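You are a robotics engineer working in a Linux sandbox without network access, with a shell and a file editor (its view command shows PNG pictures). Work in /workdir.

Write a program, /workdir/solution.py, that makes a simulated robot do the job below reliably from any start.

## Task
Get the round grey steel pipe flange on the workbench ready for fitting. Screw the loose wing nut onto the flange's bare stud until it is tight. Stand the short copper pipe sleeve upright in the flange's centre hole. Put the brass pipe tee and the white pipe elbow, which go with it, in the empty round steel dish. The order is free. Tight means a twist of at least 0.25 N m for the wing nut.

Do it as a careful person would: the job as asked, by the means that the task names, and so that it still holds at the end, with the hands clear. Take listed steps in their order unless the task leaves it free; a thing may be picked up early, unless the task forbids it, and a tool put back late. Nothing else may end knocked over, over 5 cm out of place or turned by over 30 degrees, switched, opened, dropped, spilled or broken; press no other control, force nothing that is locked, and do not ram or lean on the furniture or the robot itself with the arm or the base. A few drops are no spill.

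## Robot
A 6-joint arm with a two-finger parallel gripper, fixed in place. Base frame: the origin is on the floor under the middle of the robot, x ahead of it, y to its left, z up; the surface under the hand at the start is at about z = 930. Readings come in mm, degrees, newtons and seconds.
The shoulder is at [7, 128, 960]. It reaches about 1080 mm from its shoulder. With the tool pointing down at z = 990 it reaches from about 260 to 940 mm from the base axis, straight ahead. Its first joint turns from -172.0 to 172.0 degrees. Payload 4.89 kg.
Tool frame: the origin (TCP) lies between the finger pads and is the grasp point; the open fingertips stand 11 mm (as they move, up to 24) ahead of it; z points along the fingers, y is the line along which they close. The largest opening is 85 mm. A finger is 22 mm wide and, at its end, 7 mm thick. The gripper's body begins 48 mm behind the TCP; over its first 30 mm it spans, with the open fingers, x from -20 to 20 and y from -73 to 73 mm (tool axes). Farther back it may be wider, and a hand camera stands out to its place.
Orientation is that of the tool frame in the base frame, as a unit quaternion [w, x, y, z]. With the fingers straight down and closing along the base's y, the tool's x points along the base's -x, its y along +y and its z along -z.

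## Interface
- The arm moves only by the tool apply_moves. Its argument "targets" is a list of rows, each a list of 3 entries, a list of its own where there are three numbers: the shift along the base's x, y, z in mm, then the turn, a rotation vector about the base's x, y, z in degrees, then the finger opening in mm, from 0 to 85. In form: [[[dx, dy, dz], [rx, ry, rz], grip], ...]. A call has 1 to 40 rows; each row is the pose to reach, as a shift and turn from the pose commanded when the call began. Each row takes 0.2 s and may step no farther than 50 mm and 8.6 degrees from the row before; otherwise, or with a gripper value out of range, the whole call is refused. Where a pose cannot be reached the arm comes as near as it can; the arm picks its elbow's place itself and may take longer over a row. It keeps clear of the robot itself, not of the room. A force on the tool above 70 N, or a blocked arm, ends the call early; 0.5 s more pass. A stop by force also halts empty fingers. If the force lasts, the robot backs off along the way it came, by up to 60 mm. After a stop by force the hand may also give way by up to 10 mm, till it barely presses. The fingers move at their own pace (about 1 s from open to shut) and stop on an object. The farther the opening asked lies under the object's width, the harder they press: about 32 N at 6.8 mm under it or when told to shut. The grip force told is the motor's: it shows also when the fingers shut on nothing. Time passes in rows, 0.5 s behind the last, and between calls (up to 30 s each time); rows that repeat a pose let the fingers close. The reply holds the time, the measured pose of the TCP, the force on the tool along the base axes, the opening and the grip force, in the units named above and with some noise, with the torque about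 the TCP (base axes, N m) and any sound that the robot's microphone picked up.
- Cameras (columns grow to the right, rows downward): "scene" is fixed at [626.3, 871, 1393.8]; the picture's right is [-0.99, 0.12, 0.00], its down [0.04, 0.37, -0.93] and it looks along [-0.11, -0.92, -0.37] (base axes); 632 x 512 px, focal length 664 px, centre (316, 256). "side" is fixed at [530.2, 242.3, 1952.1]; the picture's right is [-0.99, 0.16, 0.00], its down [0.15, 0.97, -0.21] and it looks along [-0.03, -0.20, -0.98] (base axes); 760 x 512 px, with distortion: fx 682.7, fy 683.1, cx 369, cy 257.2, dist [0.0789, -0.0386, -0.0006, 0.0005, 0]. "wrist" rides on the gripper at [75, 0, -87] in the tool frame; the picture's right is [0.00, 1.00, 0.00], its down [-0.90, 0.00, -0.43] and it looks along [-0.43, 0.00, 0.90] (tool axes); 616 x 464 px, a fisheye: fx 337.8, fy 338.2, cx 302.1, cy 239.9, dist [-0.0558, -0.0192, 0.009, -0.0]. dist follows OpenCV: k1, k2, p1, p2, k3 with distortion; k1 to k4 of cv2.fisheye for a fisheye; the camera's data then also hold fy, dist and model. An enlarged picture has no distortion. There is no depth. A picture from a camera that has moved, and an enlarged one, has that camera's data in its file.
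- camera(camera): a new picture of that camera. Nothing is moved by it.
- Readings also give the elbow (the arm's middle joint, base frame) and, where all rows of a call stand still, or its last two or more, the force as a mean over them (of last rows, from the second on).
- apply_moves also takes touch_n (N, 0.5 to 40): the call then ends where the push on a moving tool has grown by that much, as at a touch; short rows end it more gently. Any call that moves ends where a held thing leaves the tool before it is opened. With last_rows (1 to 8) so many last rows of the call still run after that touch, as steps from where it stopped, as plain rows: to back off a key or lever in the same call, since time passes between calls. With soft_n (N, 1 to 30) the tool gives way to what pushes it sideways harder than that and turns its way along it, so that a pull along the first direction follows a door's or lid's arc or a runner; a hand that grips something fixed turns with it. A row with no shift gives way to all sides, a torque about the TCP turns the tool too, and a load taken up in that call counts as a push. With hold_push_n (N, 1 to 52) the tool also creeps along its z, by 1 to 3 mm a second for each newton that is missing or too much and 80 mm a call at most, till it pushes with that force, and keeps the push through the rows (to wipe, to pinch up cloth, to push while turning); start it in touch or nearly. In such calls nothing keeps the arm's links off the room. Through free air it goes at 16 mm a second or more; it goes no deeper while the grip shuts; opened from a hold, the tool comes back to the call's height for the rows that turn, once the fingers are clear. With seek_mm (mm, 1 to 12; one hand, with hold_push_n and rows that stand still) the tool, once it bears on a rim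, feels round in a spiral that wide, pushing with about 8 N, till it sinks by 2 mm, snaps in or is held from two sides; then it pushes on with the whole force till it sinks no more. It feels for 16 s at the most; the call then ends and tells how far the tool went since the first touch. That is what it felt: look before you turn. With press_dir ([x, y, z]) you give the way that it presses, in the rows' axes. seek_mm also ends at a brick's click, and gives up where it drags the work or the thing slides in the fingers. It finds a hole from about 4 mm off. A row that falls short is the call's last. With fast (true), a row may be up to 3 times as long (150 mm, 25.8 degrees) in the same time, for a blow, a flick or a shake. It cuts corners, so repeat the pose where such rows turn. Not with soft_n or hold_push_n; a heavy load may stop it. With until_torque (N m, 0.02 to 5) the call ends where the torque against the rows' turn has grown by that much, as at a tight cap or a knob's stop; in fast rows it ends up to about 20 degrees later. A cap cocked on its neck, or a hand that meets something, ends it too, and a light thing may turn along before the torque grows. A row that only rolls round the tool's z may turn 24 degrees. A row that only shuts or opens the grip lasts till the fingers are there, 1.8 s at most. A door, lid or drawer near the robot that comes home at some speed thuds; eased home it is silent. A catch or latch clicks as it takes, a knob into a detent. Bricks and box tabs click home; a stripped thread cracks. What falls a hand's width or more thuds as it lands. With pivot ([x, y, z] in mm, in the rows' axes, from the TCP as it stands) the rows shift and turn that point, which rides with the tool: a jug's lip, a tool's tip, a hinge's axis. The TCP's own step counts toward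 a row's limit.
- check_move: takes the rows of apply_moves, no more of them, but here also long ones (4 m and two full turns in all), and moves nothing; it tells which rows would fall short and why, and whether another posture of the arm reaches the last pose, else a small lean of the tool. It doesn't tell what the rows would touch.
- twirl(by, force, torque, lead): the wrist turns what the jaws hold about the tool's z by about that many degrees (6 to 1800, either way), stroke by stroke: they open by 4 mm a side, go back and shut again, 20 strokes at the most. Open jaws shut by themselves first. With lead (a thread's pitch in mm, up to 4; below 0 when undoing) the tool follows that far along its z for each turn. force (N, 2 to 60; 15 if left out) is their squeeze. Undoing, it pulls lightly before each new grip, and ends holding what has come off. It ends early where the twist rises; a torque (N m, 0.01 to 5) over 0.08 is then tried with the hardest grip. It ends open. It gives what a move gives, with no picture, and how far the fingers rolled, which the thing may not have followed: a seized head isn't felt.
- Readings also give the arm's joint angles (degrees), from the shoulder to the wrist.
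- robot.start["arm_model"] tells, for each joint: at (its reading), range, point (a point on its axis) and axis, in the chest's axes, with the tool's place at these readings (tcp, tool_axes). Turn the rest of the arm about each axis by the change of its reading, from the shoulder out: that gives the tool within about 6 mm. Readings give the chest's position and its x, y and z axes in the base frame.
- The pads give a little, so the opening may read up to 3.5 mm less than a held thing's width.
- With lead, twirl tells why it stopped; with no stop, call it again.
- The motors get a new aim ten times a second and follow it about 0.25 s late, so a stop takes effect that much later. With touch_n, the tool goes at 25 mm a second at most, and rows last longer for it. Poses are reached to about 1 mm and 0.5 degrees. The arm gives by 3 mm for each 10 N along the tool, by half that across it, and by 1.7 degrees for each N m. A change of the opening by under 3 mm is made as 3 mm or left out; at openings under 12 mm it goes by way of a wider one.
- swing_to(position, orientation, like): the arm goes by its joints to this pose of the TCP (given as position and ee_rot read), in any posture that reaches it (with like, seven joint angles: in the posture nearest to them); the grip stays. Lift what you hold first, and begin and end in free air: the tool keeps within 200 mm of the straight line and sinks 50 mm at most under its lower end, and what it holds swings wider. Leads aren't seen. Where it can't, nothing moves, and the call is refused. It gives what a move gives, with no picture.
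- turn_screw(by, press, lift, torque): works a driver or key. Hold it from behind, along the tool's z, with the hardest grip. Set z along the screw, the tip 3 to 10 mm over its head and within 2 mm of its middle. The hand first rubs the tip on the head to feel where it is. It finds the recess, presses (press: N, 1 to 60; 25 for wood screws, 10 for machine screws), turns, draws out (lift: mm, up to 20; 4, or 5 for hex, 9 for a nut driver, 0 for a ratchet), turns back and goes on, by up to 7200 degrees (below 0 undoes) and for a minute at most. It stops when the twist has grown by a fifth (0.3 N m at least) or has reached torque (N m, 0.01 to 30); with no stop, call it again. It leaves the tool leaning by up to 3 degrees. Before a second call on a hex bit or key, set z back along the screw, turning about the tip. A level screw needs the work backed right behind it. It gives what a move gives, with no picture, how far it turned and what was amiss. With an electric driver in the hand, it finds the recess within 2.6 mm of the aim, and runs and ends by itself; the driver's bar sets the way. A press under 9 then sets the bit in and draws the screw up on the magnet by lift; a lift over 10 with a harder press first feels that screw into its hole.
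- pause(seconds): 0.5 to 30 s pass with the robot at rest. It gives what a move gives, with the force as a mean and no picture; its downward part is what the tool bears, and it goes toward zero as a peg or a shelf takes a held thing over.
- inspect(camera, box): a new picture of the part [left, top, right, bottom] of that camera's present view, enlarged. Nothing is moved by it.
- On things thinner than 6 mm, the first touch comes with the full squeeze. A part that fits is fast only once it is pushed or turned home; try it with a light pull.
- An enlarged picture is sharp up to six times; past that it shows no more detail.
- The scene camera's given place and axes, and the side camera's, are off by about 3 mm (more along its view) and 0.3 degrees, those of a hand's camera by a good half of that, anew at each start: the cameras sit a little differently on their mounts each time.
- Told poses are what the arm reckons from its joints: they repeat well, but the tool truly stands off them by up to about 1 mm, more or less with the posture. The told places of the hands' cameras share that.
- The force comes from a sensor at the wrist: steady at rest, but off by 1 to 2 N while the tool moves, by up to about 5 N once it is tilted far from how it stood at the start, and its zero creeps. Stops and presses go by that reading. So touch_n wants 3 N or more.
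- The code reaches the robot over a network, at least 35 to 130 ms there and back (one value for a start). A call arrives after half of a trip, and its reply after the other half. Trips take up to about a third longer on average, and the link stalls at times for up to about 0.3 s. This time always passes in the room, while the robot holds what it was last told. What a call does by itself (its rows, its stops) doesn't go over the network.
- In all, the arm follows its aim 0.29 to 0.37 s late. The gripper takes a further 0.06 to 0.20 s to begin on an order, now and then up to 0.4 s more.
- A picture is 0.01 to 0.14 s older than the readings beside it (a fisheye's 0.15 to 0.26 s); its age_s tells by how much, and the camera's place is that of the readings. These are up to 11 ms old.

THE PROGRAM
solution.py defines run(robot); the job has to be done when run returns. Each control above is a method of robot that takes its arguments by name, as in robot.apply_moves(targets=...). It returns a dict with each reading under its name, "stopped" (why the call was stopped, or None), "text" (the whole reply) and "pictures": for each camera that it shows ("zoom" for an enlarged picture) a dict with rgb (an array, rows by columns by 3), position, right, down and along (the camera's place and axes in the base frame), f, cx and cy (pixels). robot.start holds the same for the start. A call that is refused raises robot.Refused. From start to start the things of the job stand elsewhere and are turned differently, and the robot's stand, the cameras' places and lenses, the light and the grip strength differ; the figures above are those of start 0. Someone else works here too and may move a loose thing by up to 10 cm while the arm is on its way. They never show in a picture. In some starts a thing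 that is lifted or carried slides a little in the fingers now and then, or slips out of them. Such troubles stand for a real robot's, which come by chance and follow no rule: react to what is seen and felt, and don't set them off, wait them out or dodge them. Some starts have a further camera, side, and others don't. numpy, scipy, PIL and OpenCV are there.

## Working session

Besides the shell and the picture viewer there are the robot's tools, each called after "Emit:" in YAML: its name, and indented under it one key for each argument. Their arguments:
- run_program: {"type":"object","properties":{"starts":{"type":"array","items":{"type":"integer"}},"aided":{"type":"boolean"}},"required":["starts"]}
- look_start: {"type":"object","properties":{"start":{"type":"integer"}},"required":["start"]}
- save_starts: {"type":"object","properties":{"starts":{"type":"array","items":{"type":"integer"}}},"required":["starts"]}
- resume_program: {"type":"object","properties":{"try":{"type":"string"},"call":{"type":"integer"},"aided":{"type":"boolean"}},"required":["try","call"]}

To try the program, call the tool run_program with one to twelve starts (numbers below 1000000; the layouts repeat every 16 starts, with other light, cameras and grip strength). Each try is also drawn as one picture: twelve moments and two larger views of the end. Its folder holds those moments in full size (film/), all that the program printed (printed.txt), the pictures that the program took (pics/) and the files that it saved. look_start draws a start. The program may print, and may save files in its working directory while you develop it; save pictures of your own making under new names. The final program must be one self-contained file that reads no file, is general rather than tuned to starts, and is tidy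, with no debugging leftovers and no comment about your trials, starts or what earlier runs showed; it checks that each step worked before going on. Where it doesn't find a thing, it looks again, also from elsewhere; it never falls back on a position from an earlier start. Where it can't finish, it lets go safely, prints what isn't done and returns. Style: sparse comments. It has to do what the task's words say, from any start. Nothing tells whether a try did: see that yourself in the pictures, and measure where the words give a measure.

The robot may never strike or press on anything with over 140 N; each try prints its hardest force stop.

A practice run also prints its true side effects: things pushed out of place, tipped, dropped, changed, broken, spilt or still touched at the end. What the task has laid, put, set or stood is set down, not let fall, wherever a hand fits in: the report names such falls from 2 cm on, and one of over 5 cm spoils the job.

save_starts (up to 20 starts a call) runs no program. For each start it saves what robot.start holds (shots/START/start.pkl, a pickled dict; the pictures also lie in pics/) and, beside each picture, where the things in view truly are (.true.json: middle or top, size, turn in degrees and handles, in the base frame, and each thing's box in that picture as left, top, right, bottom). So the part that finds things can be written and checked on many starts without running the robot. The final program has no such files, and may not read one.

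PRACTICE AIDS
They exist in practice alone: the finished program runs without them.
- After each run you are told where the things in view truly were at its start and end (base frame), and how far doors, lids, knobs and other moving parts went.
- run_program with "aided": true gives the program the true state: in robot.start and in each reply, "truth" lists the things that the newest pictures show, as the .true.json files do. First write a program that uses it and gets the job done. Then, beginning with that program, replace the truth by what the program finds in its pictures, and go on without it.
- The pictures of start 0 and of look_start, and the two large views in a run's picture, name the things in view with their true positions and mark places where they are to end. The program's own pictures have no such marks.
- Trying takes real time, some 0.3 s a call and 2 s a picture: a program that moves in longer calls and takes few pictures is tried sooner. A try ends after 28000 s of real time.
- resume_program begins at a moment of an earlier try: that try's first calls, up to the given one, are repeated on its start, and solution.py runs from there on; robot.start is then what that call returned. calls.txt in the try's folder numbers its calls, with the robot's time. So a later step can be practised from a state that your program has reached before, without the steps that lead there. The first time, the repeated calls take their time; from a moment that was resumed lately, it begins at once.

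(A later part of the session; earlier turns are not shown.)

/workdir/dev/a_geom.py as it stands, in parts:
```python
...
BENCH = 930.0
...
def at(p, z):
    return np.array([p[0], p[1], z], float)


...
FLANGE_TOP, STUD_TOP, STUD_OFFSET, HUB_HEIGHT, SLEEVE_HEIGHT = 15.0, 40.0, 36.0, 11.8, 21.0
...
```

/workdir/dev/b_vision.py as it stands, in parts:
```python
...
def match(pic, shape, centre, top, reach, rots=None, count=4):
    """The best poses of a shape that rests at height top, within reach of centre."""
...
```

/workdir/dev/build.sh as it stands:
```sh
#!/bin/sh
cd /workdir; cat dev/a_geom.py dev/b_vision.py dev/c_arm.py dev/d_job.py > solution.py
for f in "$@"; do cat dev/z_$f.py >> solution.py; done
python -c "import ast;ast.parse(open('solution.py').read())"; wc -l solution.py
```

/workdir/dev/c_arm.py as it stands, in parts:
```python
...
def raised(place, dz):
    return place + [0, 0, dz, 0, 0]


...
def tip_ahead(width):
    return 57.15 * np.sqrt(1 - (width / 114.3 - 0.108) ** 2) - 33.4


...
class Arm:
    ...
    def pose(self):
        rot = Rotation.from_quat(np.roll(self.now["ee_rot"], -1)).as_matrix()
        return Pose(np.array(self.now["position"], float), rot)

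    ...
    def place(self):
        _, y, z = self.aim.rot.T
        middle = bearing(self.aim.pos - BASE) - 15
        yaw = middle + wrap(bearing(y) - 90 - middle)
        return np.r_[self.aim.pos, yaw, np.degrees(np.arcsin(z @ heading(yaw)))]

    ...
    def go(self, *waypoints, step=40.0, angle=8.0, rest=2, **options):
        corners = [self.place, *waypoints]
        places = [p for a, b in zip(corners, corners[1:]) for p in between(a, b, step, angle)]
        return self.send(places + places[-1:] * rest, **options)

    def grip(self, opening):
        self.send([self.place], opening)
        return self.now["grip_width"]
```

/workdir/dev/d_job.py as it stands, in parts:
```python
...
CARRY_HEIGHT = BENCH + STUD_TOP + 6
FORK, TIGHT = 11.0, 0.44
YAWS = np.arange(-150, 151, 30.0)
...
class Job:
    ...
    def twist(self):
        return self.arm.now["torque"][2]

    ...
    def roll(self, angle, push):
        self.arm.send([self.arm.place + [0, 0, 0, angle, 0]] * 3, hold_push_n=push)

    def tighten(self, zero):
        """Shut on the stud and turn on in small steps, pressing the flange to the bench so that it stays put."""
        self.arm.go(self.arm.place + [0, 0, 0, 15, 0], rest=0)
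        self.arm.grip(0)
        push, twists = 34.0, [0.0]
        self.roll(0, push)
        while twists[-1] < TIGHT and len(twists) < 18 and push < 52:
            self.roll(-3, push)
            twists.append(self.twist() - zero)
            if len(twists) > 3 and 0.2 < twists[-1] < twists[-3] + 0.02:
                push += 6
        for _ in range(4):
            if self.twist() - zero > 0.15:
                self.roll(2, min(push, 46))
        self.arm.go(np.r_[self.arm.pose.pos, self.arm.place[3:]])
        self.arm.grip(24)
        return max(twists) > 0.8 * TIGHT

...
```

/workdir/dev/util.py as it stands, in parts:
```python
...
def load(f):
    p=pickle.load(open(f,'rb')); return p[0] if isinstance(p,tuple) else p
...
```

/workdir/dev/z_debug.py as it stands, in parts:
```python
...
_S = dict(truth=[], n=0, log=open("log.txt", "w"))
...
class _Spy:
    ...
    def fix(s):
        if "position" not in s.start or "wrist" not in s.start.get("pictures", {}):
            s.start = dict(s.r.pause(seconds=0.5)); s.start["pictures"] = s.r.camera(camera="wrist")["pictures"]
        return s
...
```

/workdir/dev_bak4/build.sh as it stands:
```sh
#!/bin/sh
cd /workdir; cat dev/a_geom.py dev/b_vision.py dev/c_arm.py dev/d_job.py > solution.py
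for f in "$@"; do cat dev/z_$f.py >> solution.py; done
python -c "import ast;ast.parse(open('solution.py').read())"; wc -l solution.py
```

```bash
cd /workdir && cat > dev/t_sum.py <<'E'
import sys,re,glob
for d in sys.argv[1:]:
    L=open(d+'/log.txt').read().split('\n')
    sc={}; co={}; fal={}
    for l in L:
        m=re.match(r'\s+id p\d+ (\w+) (OK|no) .* s ([\d.]+) c ([\d.]+)',l)
        if m:
            n,ok,s,c=m.groups(); s=float(s); c=float(c)
            if ok=='OK': sc[n]=min(sc.get(n,9),s); co[n]=min(co.get(n,9),c)
            else: fal[n]=max(fal.get(n,0),s)
    tz=[float(re.search(r'Tz (-?[\d.]+)',l).group(1)) for l in L if 'Tz' in l and 'hold' in l]
    sl=[re.sub(r'\s+',' ',l.split(' ',4)[4]).split('err')[0] for l in L if l.startswith('  slide')]
    print(d[5:],'peak %.2f'%max(tz or [0]),'min',' '.join('%s %.2f/%.2f'%(n[:2],sc[n],co[n]) for n in sorted(sc)),'| rej',' '.join('%s %.2f'%(n[:2],v) for n,v in fal.items()),'|',*sl,[l for l in L if 'lens' in l][0][2:].split('post')[0], 'SOUND' if any('sound' in l for l in L) else '')
E
python dev/t_sum.py runs/023* runs/024*; grep -v " no \[" runs/024_start38/log.txt | grep -v "hold=\|flange OK" | cut -c1-170 | sed -n '/slip_nut_on/,$p' | grep -v "R [78]: touch yaw" | head -70
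```

```text
023_start11 peak 0.47 min di 0.65/0.79 el 0.53/0.38 fl 0.64/0.81 nu 0.60/0.60 sl 0.75/0.97 te 0.77/0.94 | rej nu 0.23 el 0.08 | [ 0.8 -0.1 26.4] pitch -0.1 s 0.56  [ 0.7 -0.1 25.4] pitch -0.2 s 0.65  lens [-1.9  0.3  0.8]  
023_start12 peak 0.49 min di 0.71/0.86 el 0.61/0.48 fl 0.65/0.54 nu 0.54/0.52 sl 0.73/0.95 te 0.75/0.86 | rej te 0.37 | [ 0.6 0.3 27.1] pitch -0.2 s 0.63  [-0.1 0.3 26.1] pitch -0.3 s 0.64  lens [0.1 0.8 3.1]  
023_start13 peak 0.51 min di 0.66/0.71 el 0.58/0.48 fl 0.68/0.56 nu 0.52/0.51 sl 0.72/0.80 te 0.75/0.99 | rej di 0.30 te 0.28 | [-0.3 0.1 31.3] pitch 0.2 s 0.48  [-0.1 -0.3 25.9] pitch 0.1 s 0.63  lens [0.8 1.4 1.6]  
023_start14 peak 0.48 min di 0.61/0.78 el 0.56/0.58 fl 0.66/0.89 nu 0.55/0.48 sl 0.76/0.62 te 0.55/0.72 | rej di 0.30 | [-0.2 -0.2 26.8] pitch 0.0 s 0.52  [-1.1 0.1 29.4] pitch -0.0 s 0.43  lens [-2.   1.9 -0.1]  
023_start15 peak 0.51 min di 0.48/0.87 el 0.47/0.61 fl 0.65/0.86 nu 0.48/0.47 sl 0.66/0.80 te 0.69/0.65 | rej di 0.29 | [-1.1 0. 27.8] pitch 0.8 s 0.48  [-0. 0.1 25.8] pitch 0.1 s 0.66  lens [ 3.8  0.6 -5.3]  
023_start8 peak 0.51 min di 0.60/0.72 el 0.53/0.35 fl 0.70/0.49 nu 0.55/0.41 sl 0.74/0.59 te 0.54/0.96 | rej di 0.28 sl 0.21 | [ 0.6 0.1 26.6] pitch -0.0 s 0.53  [ 0.9 0.2 26. ] pitch -0.2 s 0.63  lens [ 0.9  1.6 -0. ]  
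024_start19 peak 0.47 min di 0.64/0.83 el 0.51/0.56 fl 0.67/0.84 nu 0.55/0.49 sl 0.72/0.99 te 0.74/0.63 | rej  | [ 0.2 0. 26.9] pitch -0.0 s 0.53  [ 0.4 0. 25.5] pitch -0.1 s 0.63  lens [0.2 1.  1.7]  
024_start20 peak 0.45 min di 0.66/0.81 el 0.56/0.50 fl 0.60/0.77 nu 0.62/0.79 sl 0.75/0.82 te 0.77/0.72 | rej nu 0.23 di 0.26 te 0.24 | [-0.2 0.3 26.8] pitch -0.3 s 0.56  [ 0.7 0.4 25.6] pitch -0.0 s 0.64  lens [-0.9  1.  -1.1]  
024_start38 peak 0.46 min di 0.60/0.85 el 0.48/0.58 fl 0.65/0.52 nu 0.54/0.48 sl 0.73/0.34 te 0.68/0.87 | rej te 0.16 sl 0.16 | [ 0. -0. 26.4] pitch -0.1 s 0.51  [-0.4 -0.2 25.8] pitch 0.0 s 0.66  lens [ 0.2 -0.3  0.7]  
024_start40 peak 0.50 min di 0.61/0.88 el 0.55/0.40 fl 0.70/0.54 nu 0.55/0.42 sl 0.73/0.79 te 0.74/0.93 | rej di 0.29 el 0.16 | [ 0.1 0.4 26.7] pitch -0.3 s 0.51  [ 1. 0.2 25.9] pitch -0.2 s 0.68  lens [ 1.8 -0.5 -1.9]  
024_start51 peak 0.43 min di 0.65/0.77 el 0.52/0.52 fl 0.69/0.82 nu 0.56/0.48 sl 0.71/0.97 te 0.76/0.64 | rej di 0.29 | [-0.2 0.2 26.8] pitch -0.2 s 0.56  [ 0.5 -0. 26. ] pitch -0.1 s 0.62  lens [ 0.1  1.  -0.9]  
024_start53 peak 0.48 min di 0.64/0.87 el 0.62/0.48 fl 0.60/0.56 nu 0.53/0.49 sl 0.72/0.50 te 0.75/0.79 | rej  | [-0.4 -0.4 27.3] pitch -0.2 s 0.63  [-0.3 -0.2 25.9] pitch 0.2 s 0.63  lens [ 0.2 -0.3 -0. ]  
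#95 t169 slip_nut_on
#95 t169 pick nut
  grasp (array([539.9, 250.2, 956.7,  -0.3,   0. ]), 16.0, 0) 0.1s
  id p044 nut OK [540.1 250.  930. ] yaw -180 up 1.00 s 0.68 c 0.78 err [0.1 0. ] tilt 0
   #101 t180  [ 539.5  250.6 1003.3] F [ 0.2 -0.1 -0.3] Tz 0.00 w 0.0 R 4: the held thing left the tool; the commanded p yaw 0 
  !! pick the nut slipped out
  !! slip_nut_on the nut slipped out
  id p046 nut OK [540.1 234.3 943.7] yaw 8 up -0.54 s 0.65 c 0.62 err [-1.9  9.3] tilt 123
#107 t191 slip_nut_on
#107 t191 pick nut
  grasp (array([544. , 206.7, 951.8, -82. , -60. ]), 40.0, np.float64(40.0)) 0.1s
  id p047 nut OK [539.8 233.7 943.7] yaw 8 up -0.54 s 0.54 c 0.76 err [-2.2  8.7] tilt 123
#113 t204 park
   #116 t212 touc=4 [528.7 236.6 960. ] F [-0.8  0.8  0.5] Tz 0.03 w 40.0 R 6: touch yaw -90 
#116 t212 let_go
  id p048 nut OK [528.9 224.1 930. ] yaw -0 up 1.00 s 0.77 c 0.86 err [-0.1  0.1] tilt 0
#120 t219 pick nut
  grasp (array([528.9, 224.1, 956.7,  -0.3,   0. ]), 16.0, 0) 0.1s
  id p049 nut OK [528.8 224.1 930. ] yaw -0 up 1.00 s 0.67 c 0.76 err [-0.2  0.1] tilt 0
  slide p051 [ 0.  -0.  26.4] pitch -0.1 s 0.51 err [ -0.6   0.3 -10. ] tilt 0
   #131 t240 touc=4 [676.6 125.  978.6] F [0.2 0.6 0.5] Tz -0.01 w 15.5 R 9: touch yaw -110 
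#131 t240 let_go
  id p053 nut OK [677.1 125.2 953. ] yaw 70 up 1.00 s 0.59 c 0.95 err [0.1 0.2] tilt 0
#137 t251 screw
#184 t389 tighten
  id p055 nut OK [677.2 125.2 945. ] yaw 77 up 1.00 s 0.56 c 0.96 err [0.2 0.2] tilt 0
#202 t417 seat sleeve
  id p057 sleeve OK [436.8  99.1 940.5] yaw 8 up 1.00 s 0.76 c 0.59 err [-0.2  0.1] tilt 0
#206 t424 pick sleeve
  grasp (array([436.8,  99.1, 966.2,   8. ,   0. ]), 16.0, 0) 0.3s
  id p058 sleeve OK [437.2  98.8 940.5] yaw -2 up 1.00 s 0.74 c 0.92 err [ 0.2 -0.2] tilt 0
   #213 t436  [ 519.   118.  1011.4] F [0.  0.1 0.1] Tz -0.04 w 0.0 R 5: the held thing left the tool; the commanded p yaw 28 
  !! seat the sleeve slipped out
#215 t440 seat sleeve
  id p062 sleeve OK [470.6 106.9 940.5] yaw -2 up 1.00 s 0.79 c 0.34 err [-0.4 -0.1] tilt 0
  id p063 sleeve OK [470.3 107.1 940.5] yaw 17 up 1.00 s 0.76 c 0.69 err [-0.7  0.1] tilt 0
#223 t450 pick sleeve
  grasp (array([470.3, 107.1, 966.2, -12.8,   0. ]), 16.0, 0) 0.3s
  id p064 sleeve OK [470.6 106.8 940.5] yaw 2 up 1.00 s 0.73 c 0.99 err [-0.4 -0.2] tilt 0
   #229 t460  [ 470.3  106.9 1012.4] F [ 0.3  0.2 -0.1] Tz -0.04 w 0.0 R 4: the held thing left the tool; the commanded p yaw -13 
  !! pick the sleeve slipped out
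  !! seat the sleeve slipped out
#231 t464 seat sleeve
  id p066 sleeve OK [470.7 106.8 940.5] yaw 4 up 1.00 s 0.76 c 0.81 err [-0.3 -0.2] tilt 0
#235 t471 pick sleeve
  grasp (array([470.7, 106.8, 966.2,   3.9,   0. ]), 16.0, 0) 0.3s
  id p067 sleeve OK [470.7 106.8 940.5] yaw 5 up 1.00 s 0.73 c 0.99 err [-0.3 -0.2] tilt 0
  slide p069 [-0.4 -0.2 25.8] pitch 0.0 s 0.66 err [-0.2  1.   0.3] tilt 0
#246 t491 let_go
#248 t494 seat sleeve
  id p071 sleeve OK [689.6 158.7 940.5] yaw 6 up 1.00 s 0.80 c 1.00 err [-0.4  0.7] tilt 0
#252 t500 stow elbow
  id p072 dish OK [858.4  23.4 930. ] yaw 2 up 1.00 s 0.63 c 0.85 err [-0.6  0.4] tilt 0
  id p073 elbow OK [859.6   3.3 942.1] yaw -131 up 1.00 s 0.50 c 0.66 err [ 0.6 -0.7] tilt 1
#256 t506 stow tee
  id p074 dish OK [858.6  23.2 930. ] yaw 2 up 1.00 s 0.62 c 0.87 err [-0.4  0.2] tilt 0
  id p075 tee OK [853.9  42.3 939.9] yaw 119 up 1.00 s 0.68 c 0.98 err [4.9 2.3] tilt 8
  id p077 nut OK [677.3 125.2 945. ] yaw 77 up 1.00 s 0.56 c 0.95 err [0.3 0.2] tilt 0
#264 t517 seat sleeve
  id p079 sleeve OK [689.8 158.4 940.5] yaw 1 up 1.00 s 0.81 c 1.00 err [-0.2  0.4] tilt 0
```

```bash
cd /workdir && cat > dev/t_tz.py <<'E'
import sys,re
for d in sys.argv[1:]:
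    L=open(d+'/log.txt').read().split('\n')
    ks=[i for i,l in enumerate(L) if l.endswith('tighten')]
    for k in ks:
        out=[]
        for l in L[k-1:k]+L[k+1:k+30]:
            if 'hold' not in l: break
            out.append('%s@%s'%(re.search(r'Tz (-?[\d.]+)',l).group(1)[1:],re.search(r'yaw (-?\d+)',l).group(1)))
        print(d[5:],' '.join(out), re.search(r'hold=([\d.]+)',L[k+len(out)-1]).group(1))
E
python dev/t_tz.py runs/023* runs/024*; grep -n "R [0-9]: touch" runs/024_start51/log.txt | tail -2 | cut -c1-150
```

```text
023_start11 .19@57 .03@73 .08@70 .10@67 .06@64 .24@61 .35@58 .37@55 .41@52 .47@50 .06@51 34.0
023_start12 0.01@-76 .02@-61 .11@-64 .08@-67 .28@-70 .32@-72 .35@-75 .43@-78 .49@-81 .02@-80 34.0
023_start13 .05@-70 .04@-55 .15@-58 .12@-61 .25@-63 .30@-66 .34@-69 .36@-72 .45@-75 .51@-78 .11@-77 34.0
023_start14 .03@-74 .01@-59 .06@-62 .11@-65 .19@-68 .23@-70 .26@-73 .32@-76 .40@-79 .48@-82 .09@-81 34.0
023_start15 .02@-9 .02@6 .06@3 .09@0 .14@-3 .30@-5 .35@-8 .45@-11 .51@-14 .06@-13 34.0
023_start8 .01@-100 .01@-85 .12@-87 .11@-91 .08@-93 .30@-96 .35@-99 .42@-102 .51@-105 .03@-104 34.0
024_start19 .03@63 .02@78 .10@75 .06@72 .09@69 .27@66 .33@64 .39@61 .47@58 .00@59 34.0
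024_start20 .01@43 .04@58 .10@55 .08@52 .23@50 .33@47 .38@44 .45@41 .04@42 34.0
024_start38 .00@-109 0.03@-93 .05@-96 .06@-99 .09@-102 .26@-105 .29@-107 .37@-110 .46@-113 .06@-112 34.0
024_start40 .01@-99 0.01@-84 .07@-88 .07@-90 .08@-93 .26@-96 .31@-99 .42@-102 .50@-104 .10@-104 34.0
024_start51 0.01@61 0.01@76 .08@73 .09@70 .23@68 .29@65 .33@61 .43@59 0.06@60 34.0
024_start53 0.01@-63 0.03@-48 .09@-51 .09@-53 .26@-56 .29@-59 .40@-62 .48@-64 0.04@-64 34.0
72:   #149 t324 touc=4 [655.8 279.1 980.5] F [ 0.3 -1.1  2.2] Tz 0.01 w 10.4 R 7: touch yaw 77 
74:   #153 t336 touc=4 [656.1 279.8 979.8] F [ 0.7 -0.4  1.8] Tz 0.00 w 10.4 R 7: touch yaw 77 
```

```bash
cd /workdir && tail -2 runs/024_start51/calls.txt && cat > dev/z_undo.py <<'E'


def run(robot):
    job = Job(_Spy(robot).fix()); arm = job.arm
    stud = np.array([655.5, 279.7, 0]); yaw = 69.0
    seated = BENCH + FLANGE_TOP + HUB_HEIGHT + tip_ahead(FORK)
    arm.go(np.r_[at(stud, 1100), yaw, 0], np.r_[at(stud, seated + 22), yaw, 0], opening=FORK)
    zero = job.twist()
    arm.go(np.r_[at(stud, seated - 4), yaw, 0], step=3, touch_n=4)
    job.roll(0, 45)
    out = []
    for k in range(30):
        job.roll(2, 45); out.append("%.0f:%.2f" % (arm.place[3], job.twist() - zero))
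    print(*out)
    arm.go(raised(arm.place, 60), step=10)
    robot.camera(camera="wrist")
E
dev/build.sh debug undo
```

```text
208 421.2 s inspect
209 424.2 s apply_moves
1256 solution.py
```

Emit:
resume_program:
  try: "024_start51"
  call: 209
  aided: true

```text
start 51: the program ran to its end; ended at 475 s after 37 calls; force stops 0; side effects: none; picture: runs/025_start51/film.png
truly, at the start (base frame, mm): steel flange middle [637.0, 249.0, 950.0], turned -120.0 degrees; copper coupling middle [527.0, 345.0, 940.0], turned -98.0 degrees; plastic elbow middle [421.0, 103.0, 940.0], turned 105.0 degrees; parts dish middle [810.0, 20.0, 946.0], turned 180.0 degrees; brass tee middle [435.0, 496.0, 938.0], turned 70.0 degrees; drafting lamp post middle [337.0, -220.0, 1198.0], turned to 0.0 degrees (shut -60.0, open 60.0); joint compound pail bail middle [525.0, -493.0, 1177.0], turned to -0.0 degrees (shut 0.0, open 248.0); drafting lamp switch middle [325.0, -172.0, 960.0], turned to -0.0 degrees (shut 0.0, open 50.0); water pump pliers middle [649.0, -51.0, 938.0], turned -120.0 degrees
truly, at the end (base frame, mm): steel flange middle [638.0, 249.0, 950.0], turned -120.0 degrees; copper coupling middle [638.0, 248.0, 940.0], turned -37.0 degrees; plastic elbow middle [808.0, 1.0, 944.0], turned 132.0 degrees; parts dish middle [810.0, 20.0, 946.0], turned 180.0 degrees; brass tee middle [806.0, 36.0, 942.0], turned 126.0 degrees; wing nut middle [656.0, 280.0, 956.0], turned -59.0 degrees; wing nut middle [619.0, 218.0, 955.0], turned -120.0 degrees; bulb tester switch middle [739.0, 280.0, 958.0], turned to -0.0 degrees (shut 0.0, open 50.0); bulb tester middle [810.0, 280.0, 986.0], turned -90.0 degrees; cross-head screwdriver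 middle [630.0, 460.0, 942.0], turned -85.0 degrees; bulb tester cord middle [920.0, 206.0, 1012.0]; water pump pliers middle [649.0, -51.0, 938.0], turned -120.0 degrees; light bulb middle [910.0, 80.0, 989.0], turned 180.0 degrees; bulb stand middle [910.0, 80.0, 952.0], turned 180.0 degrees; bulb tester plug middle [951.0, 200.0, 1168.0], turned -90.0 degrees; cordless screwdriver bit middle [891.0, 540.0, 964.0], turned to -0.0 degrees (shut 0.0, open 360.0)
truly, parts that move: drafting lamp post turns from -60 (shut) to 60 (open) degrees: 0 at the start, 0 to 0 on the way, 0 at the end; joint compound pail bail turns from 0 (shut) to 248 (open) degrees: -0 at the start, -0 to -0 on the way, -0 at the end; drafting lamp switch turns from 0 (shut) to 50 (open) degrees: -0 at the start, -0 to -0 on the way, -0 at the end; bulb tester switch turns from 0 (shut) to 50 (open) degrees: -0 at the start, -0 to -0 on the way, -0 at the end; right wood screw slides from 0 (shut) to 20 (open) mm: 0 at the start, 0 to 0 on the way, 0 at the end; middle wood screw slides from 0 (shut) to 20 (open) mm: 0 at the start, 0 to 0 on the way, 0 at the end; left wood screw slides from 0 (shut) to 20 (open) mm: 0 at the start, 0 to 0 on the way, 0 at the end; cordless screwdriver bit turns from 0 (shut) to 360 (open) degrees: -0 at the start, -0 to -0 on the way, -0 at the end
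71:-0.15 73:-0.18 75:-0.20 77:-0.22 79:-0.22 81:-0.27 83:-0.36 85:-0.38 87:-0.36 89:-0.34 91:-0.30 93:-0.26 95:-0.22 97:-0.17 99:-0.15 101:-0.10 103:-0.09 105:-0.09 107:-0.10 109:-0.09 111:-0.10 113:-0.10 115:-0.10 117:-0.11 119:-0.12 121:-0.05 123:-0.10 125:-0.10 127:-0.09 129:-0.10
```

```bash
cd /workdir && grep -n "tighten" -B3 runs/024_start51/log.txt | cut -c1-160; cat > dev/z_undo.py <<'E'


def run(robot):
    job = Job(_Spy(robot).fix()); arm = job.arm
    stud = np.array([655.5, 279.7, 0]); yaw = 69.0
    seated = BENCH + FLANGE_TOP + HUB_HEIGHT + tip_ahead(FORK)
    arm.go(np.r_[at(stud, 1100), yaw, 0], np.r_[at(stud, seated + 22), yaw, 0], opening=FORK)
    zero = job.twist()
    arm.go(np.r_[at(stud, seated - 4), yaw, 0], step=3, touch_n=4)
    arm.go(arm.place + [0, 0, 0, 5, 0], rest=0)
    arm.grip(0)
    job.roll(0, 46)
    out = []
    for k in range(16):
        job.roll(-3, 46); out.append("%.0f:%.2f/%.1f" % (arm.place[3], job.twist() - zero, arm.now["grip_width"]))
        if "sound" in arm.now["text"]: print(arm.now["text"])
        if k % 2:
            robot.camera(camera="wrist"); 
            o = [o for o in _S["truth"] if o["name"] in ("wing nut", "steel flange")]
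            out.append(str([t.get("turn", t.get("yaw")) for t in o]))
    print(*out)
    for k in range(3): job.roll(2, 46)
    arm.go(np.r_[arm.pose.pos, arm.place[3:]]); arm.grip(24)
    arm.go(raised(arm.place, 60), step=10)
    robot.camera(camera="wrist")
E
dev/build.sh debug undo; python -c "
import json,glob
print(json.load(open(glob.glob('shots/0/**/*.true.json',recursive=True)[0]))[0])"
```

```text
73-   #150 t330 unti=0.12 hold=12 [655.5 279.4 979.8] F [-2.7  0.1 11.9] Tz 0.05 w 11.2  yaw -110 
74-   #153 t336 touc=4 [656.1 279.8 979.8] F [ 0.7 -0.4  1.8] Tz 0.00 w 10.4 R 7: touch yaw 77 
75-   #154 t337 unti=0.12 hold=12 [655.7 279.4 979.8] F [0.3 0.3 2.1] Tz -0.01 w 10.4 R 4: the torque grew by the amount asked; the comm yaw 61 
76:#154 t337 tighten
1265 solution.pyTraceback (most recent call last):
  File "<string>", line 3, in <module>
    print(json.load(open(glob.glob('shots/0/**/*.true.json',recursive=True)[0]))[0])
          ~~~~~~~~~~~~~~~~~~~~~~~~~~~~~~~~~~~~~~~~~~~~~~~~~~~~~~~~~~~~~~~~~~~~~~^^^
KeyError: 0
```

Emit:
resume_program:
  try: "024_start51"
  call: 209
  aided: true

```text
start 51: the program ran to its end; ended at 467 s after 38 calls; force stops 0; side effects: none; picture: runs/026_start51/film.png
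truly, at the start (base frame, mm): steel flange middle [637.0, 249.0, 950.0], turned -120.0 degrees; copper coupling middle [527.0, 345.0, 940.0], turned -98.0 degrees; plastic elbow middle [421.0, 103.0, 940.0], turned 105.0 degrees; parts dish middle [810.0, 20.0, 946.0], turned 180.0 degrees; brass tee middle [435.0, 496.0, 938.0], turned 70.0 degrees; drafting lamp post middle [337.0, -220.0, 1198.0], turned to 0.0 degrees (shut -60.0, open 60.0); joint compound pail bail middle [525.0, -493.0, 1177.0], turned to -0.0 degrees (shut 0.0, open 248.0); drafting lamp switch middle [325.0, -172.0, 960.0], turned to -0.0 degrees (shut 0.0, open 50.0); water pump pliers middle [649.0, -51.0, 938.0], turned -120.0 degrees
truly, at the end (base frame, mm): steel flange middle [631.0, 256.0, 950.0], turned -138.0 degrees; copper coupling middle [637.0, 249.0, 940.0], turned -37.0 degrees; plastic elbow middle [808.0, 1.0, 944.0], turned 132.0 degrees; parts dish middle [810.0, 20.0, 946.0], turned 180.0 degrees; brass tee middle [806.0, 36.0, 942.0], turned 126.0 degrees; wing nut middle [658.0, 280.0, 955.0], turned -138.0 degrees; wing nut middle [604.0, 232.0, 955.0], turned -138.0 degrees; bulb tester switch middle [739.0, 280.0, 958.0], turned to -0.0 degrees (shut 0.0, open 50.0); bulb tester middle [810.0, 280.0, 986.0], turned -90.0 degrees; cross-head screwdriver middle [630.0, 460.0, 942.0], turned -85.0 degrees; bulb tester cord middle [920.0, 206.0, 1012.0]; light bulb middle [910.0, 80.0, 989.0], turned 180.0 degrees; bulb tester plug middle [951.0, 200.0, 1168.0], turned -90.0 degrees; water pump pliers middle [649.0, -51.0, 938.0], turned -120.0 degrees; bulb stand middle [910.0, 80.0, 952.0], turned 180.0 degrees; screwdriver dock middle [950.0, 540.0, 944.0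], turned -90.0 degrees
truly, parts that move: drafting lamp post turns from -60 (shut) to 60 (open) degrees: 0 at the start, 0 to 0 on the way, 0 at the end; joint compound pail bail turns from 0 (shut) to 248 (open) degrees: -0 at the start, -0 to -0 on the way, -0 at the end; drafting lamp switch turns from 0 (shut) to 50 (open) degrees: -0 at the start, -0 to -0 on the way, -0 at the end; bulb tester switch turns from 0 (shut) to 50 (open) degrees: -0 at the start, -0 to -0 on the way, -0 at the end; cordless screwdriver bit turns from 0 (shut) to 360 (open) degrees: -0 at the start, -0 to -0 on the way, -0 at the end; cordless screwdriver trigger slides from 0 (shut) to 4 (open) mm: -0 at the start, -0 to -0 on the way, -0 at the end; right wood screw slides from 0 (shut) to 20 (open) mm: 0 at the start, 0 to 0 on the way, 0 at the end; middle wood screw slides from 0 (shut) to 20 (open) mm: 0 at the start, 0 to 0 on the way, 0 at the end
71:0.12/7.6 68:0.13/7.6 [-120.0, -111.0, -120.0] 65:0.08/7.3 62:0.12/7.3 [-120.0, -111.0, -120.0] 59:0.42/7.3 56:0.50/7.6 [-120.0, -113.0, -120.0] 53:0.50/7.6 50:0.54/7.6 [-120.0, -119.0, -120.0] 47:0.68/8.1 44:0.71/8.7 [-122.0, -123.0, -122.0] 41:0.77/8.7 38:0.79/9.2 [-127.0, -128.0, -127.0] 35:0.81/9.2 32:0.83/9.2 [-132.0, -133.0, -132.0] 29:0.81/9.2 26:0.80/9.2 [-138.0, -139.0, -138.0]
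```

```bash
cd /workdir && python - <<'E'
p='dev/d_job.py'; s=open(p).read()
for a,b in [("FORK, TIGHT = 11.0, 0.44","FORK, TIGHT = 11.0, 0.56"),("push, twists = 34.0, [0.0]","push, twists = 42.0, [0.0]"),
 ("len(twists) < 18 and push < 52:","len(twists) < 20 and push < 51:"),("                push += 6\n","                push += 4\n"),("return max(twists) > 0.8 * TIGHT","return max(twists) > 0.75 * TIGHT")]:
    assert s.count(a)==1,a; s=s.replace(a,b)
open(p,'w').write(s)
E
dev/build.sh debug
```

```text
1240 solution.py
```

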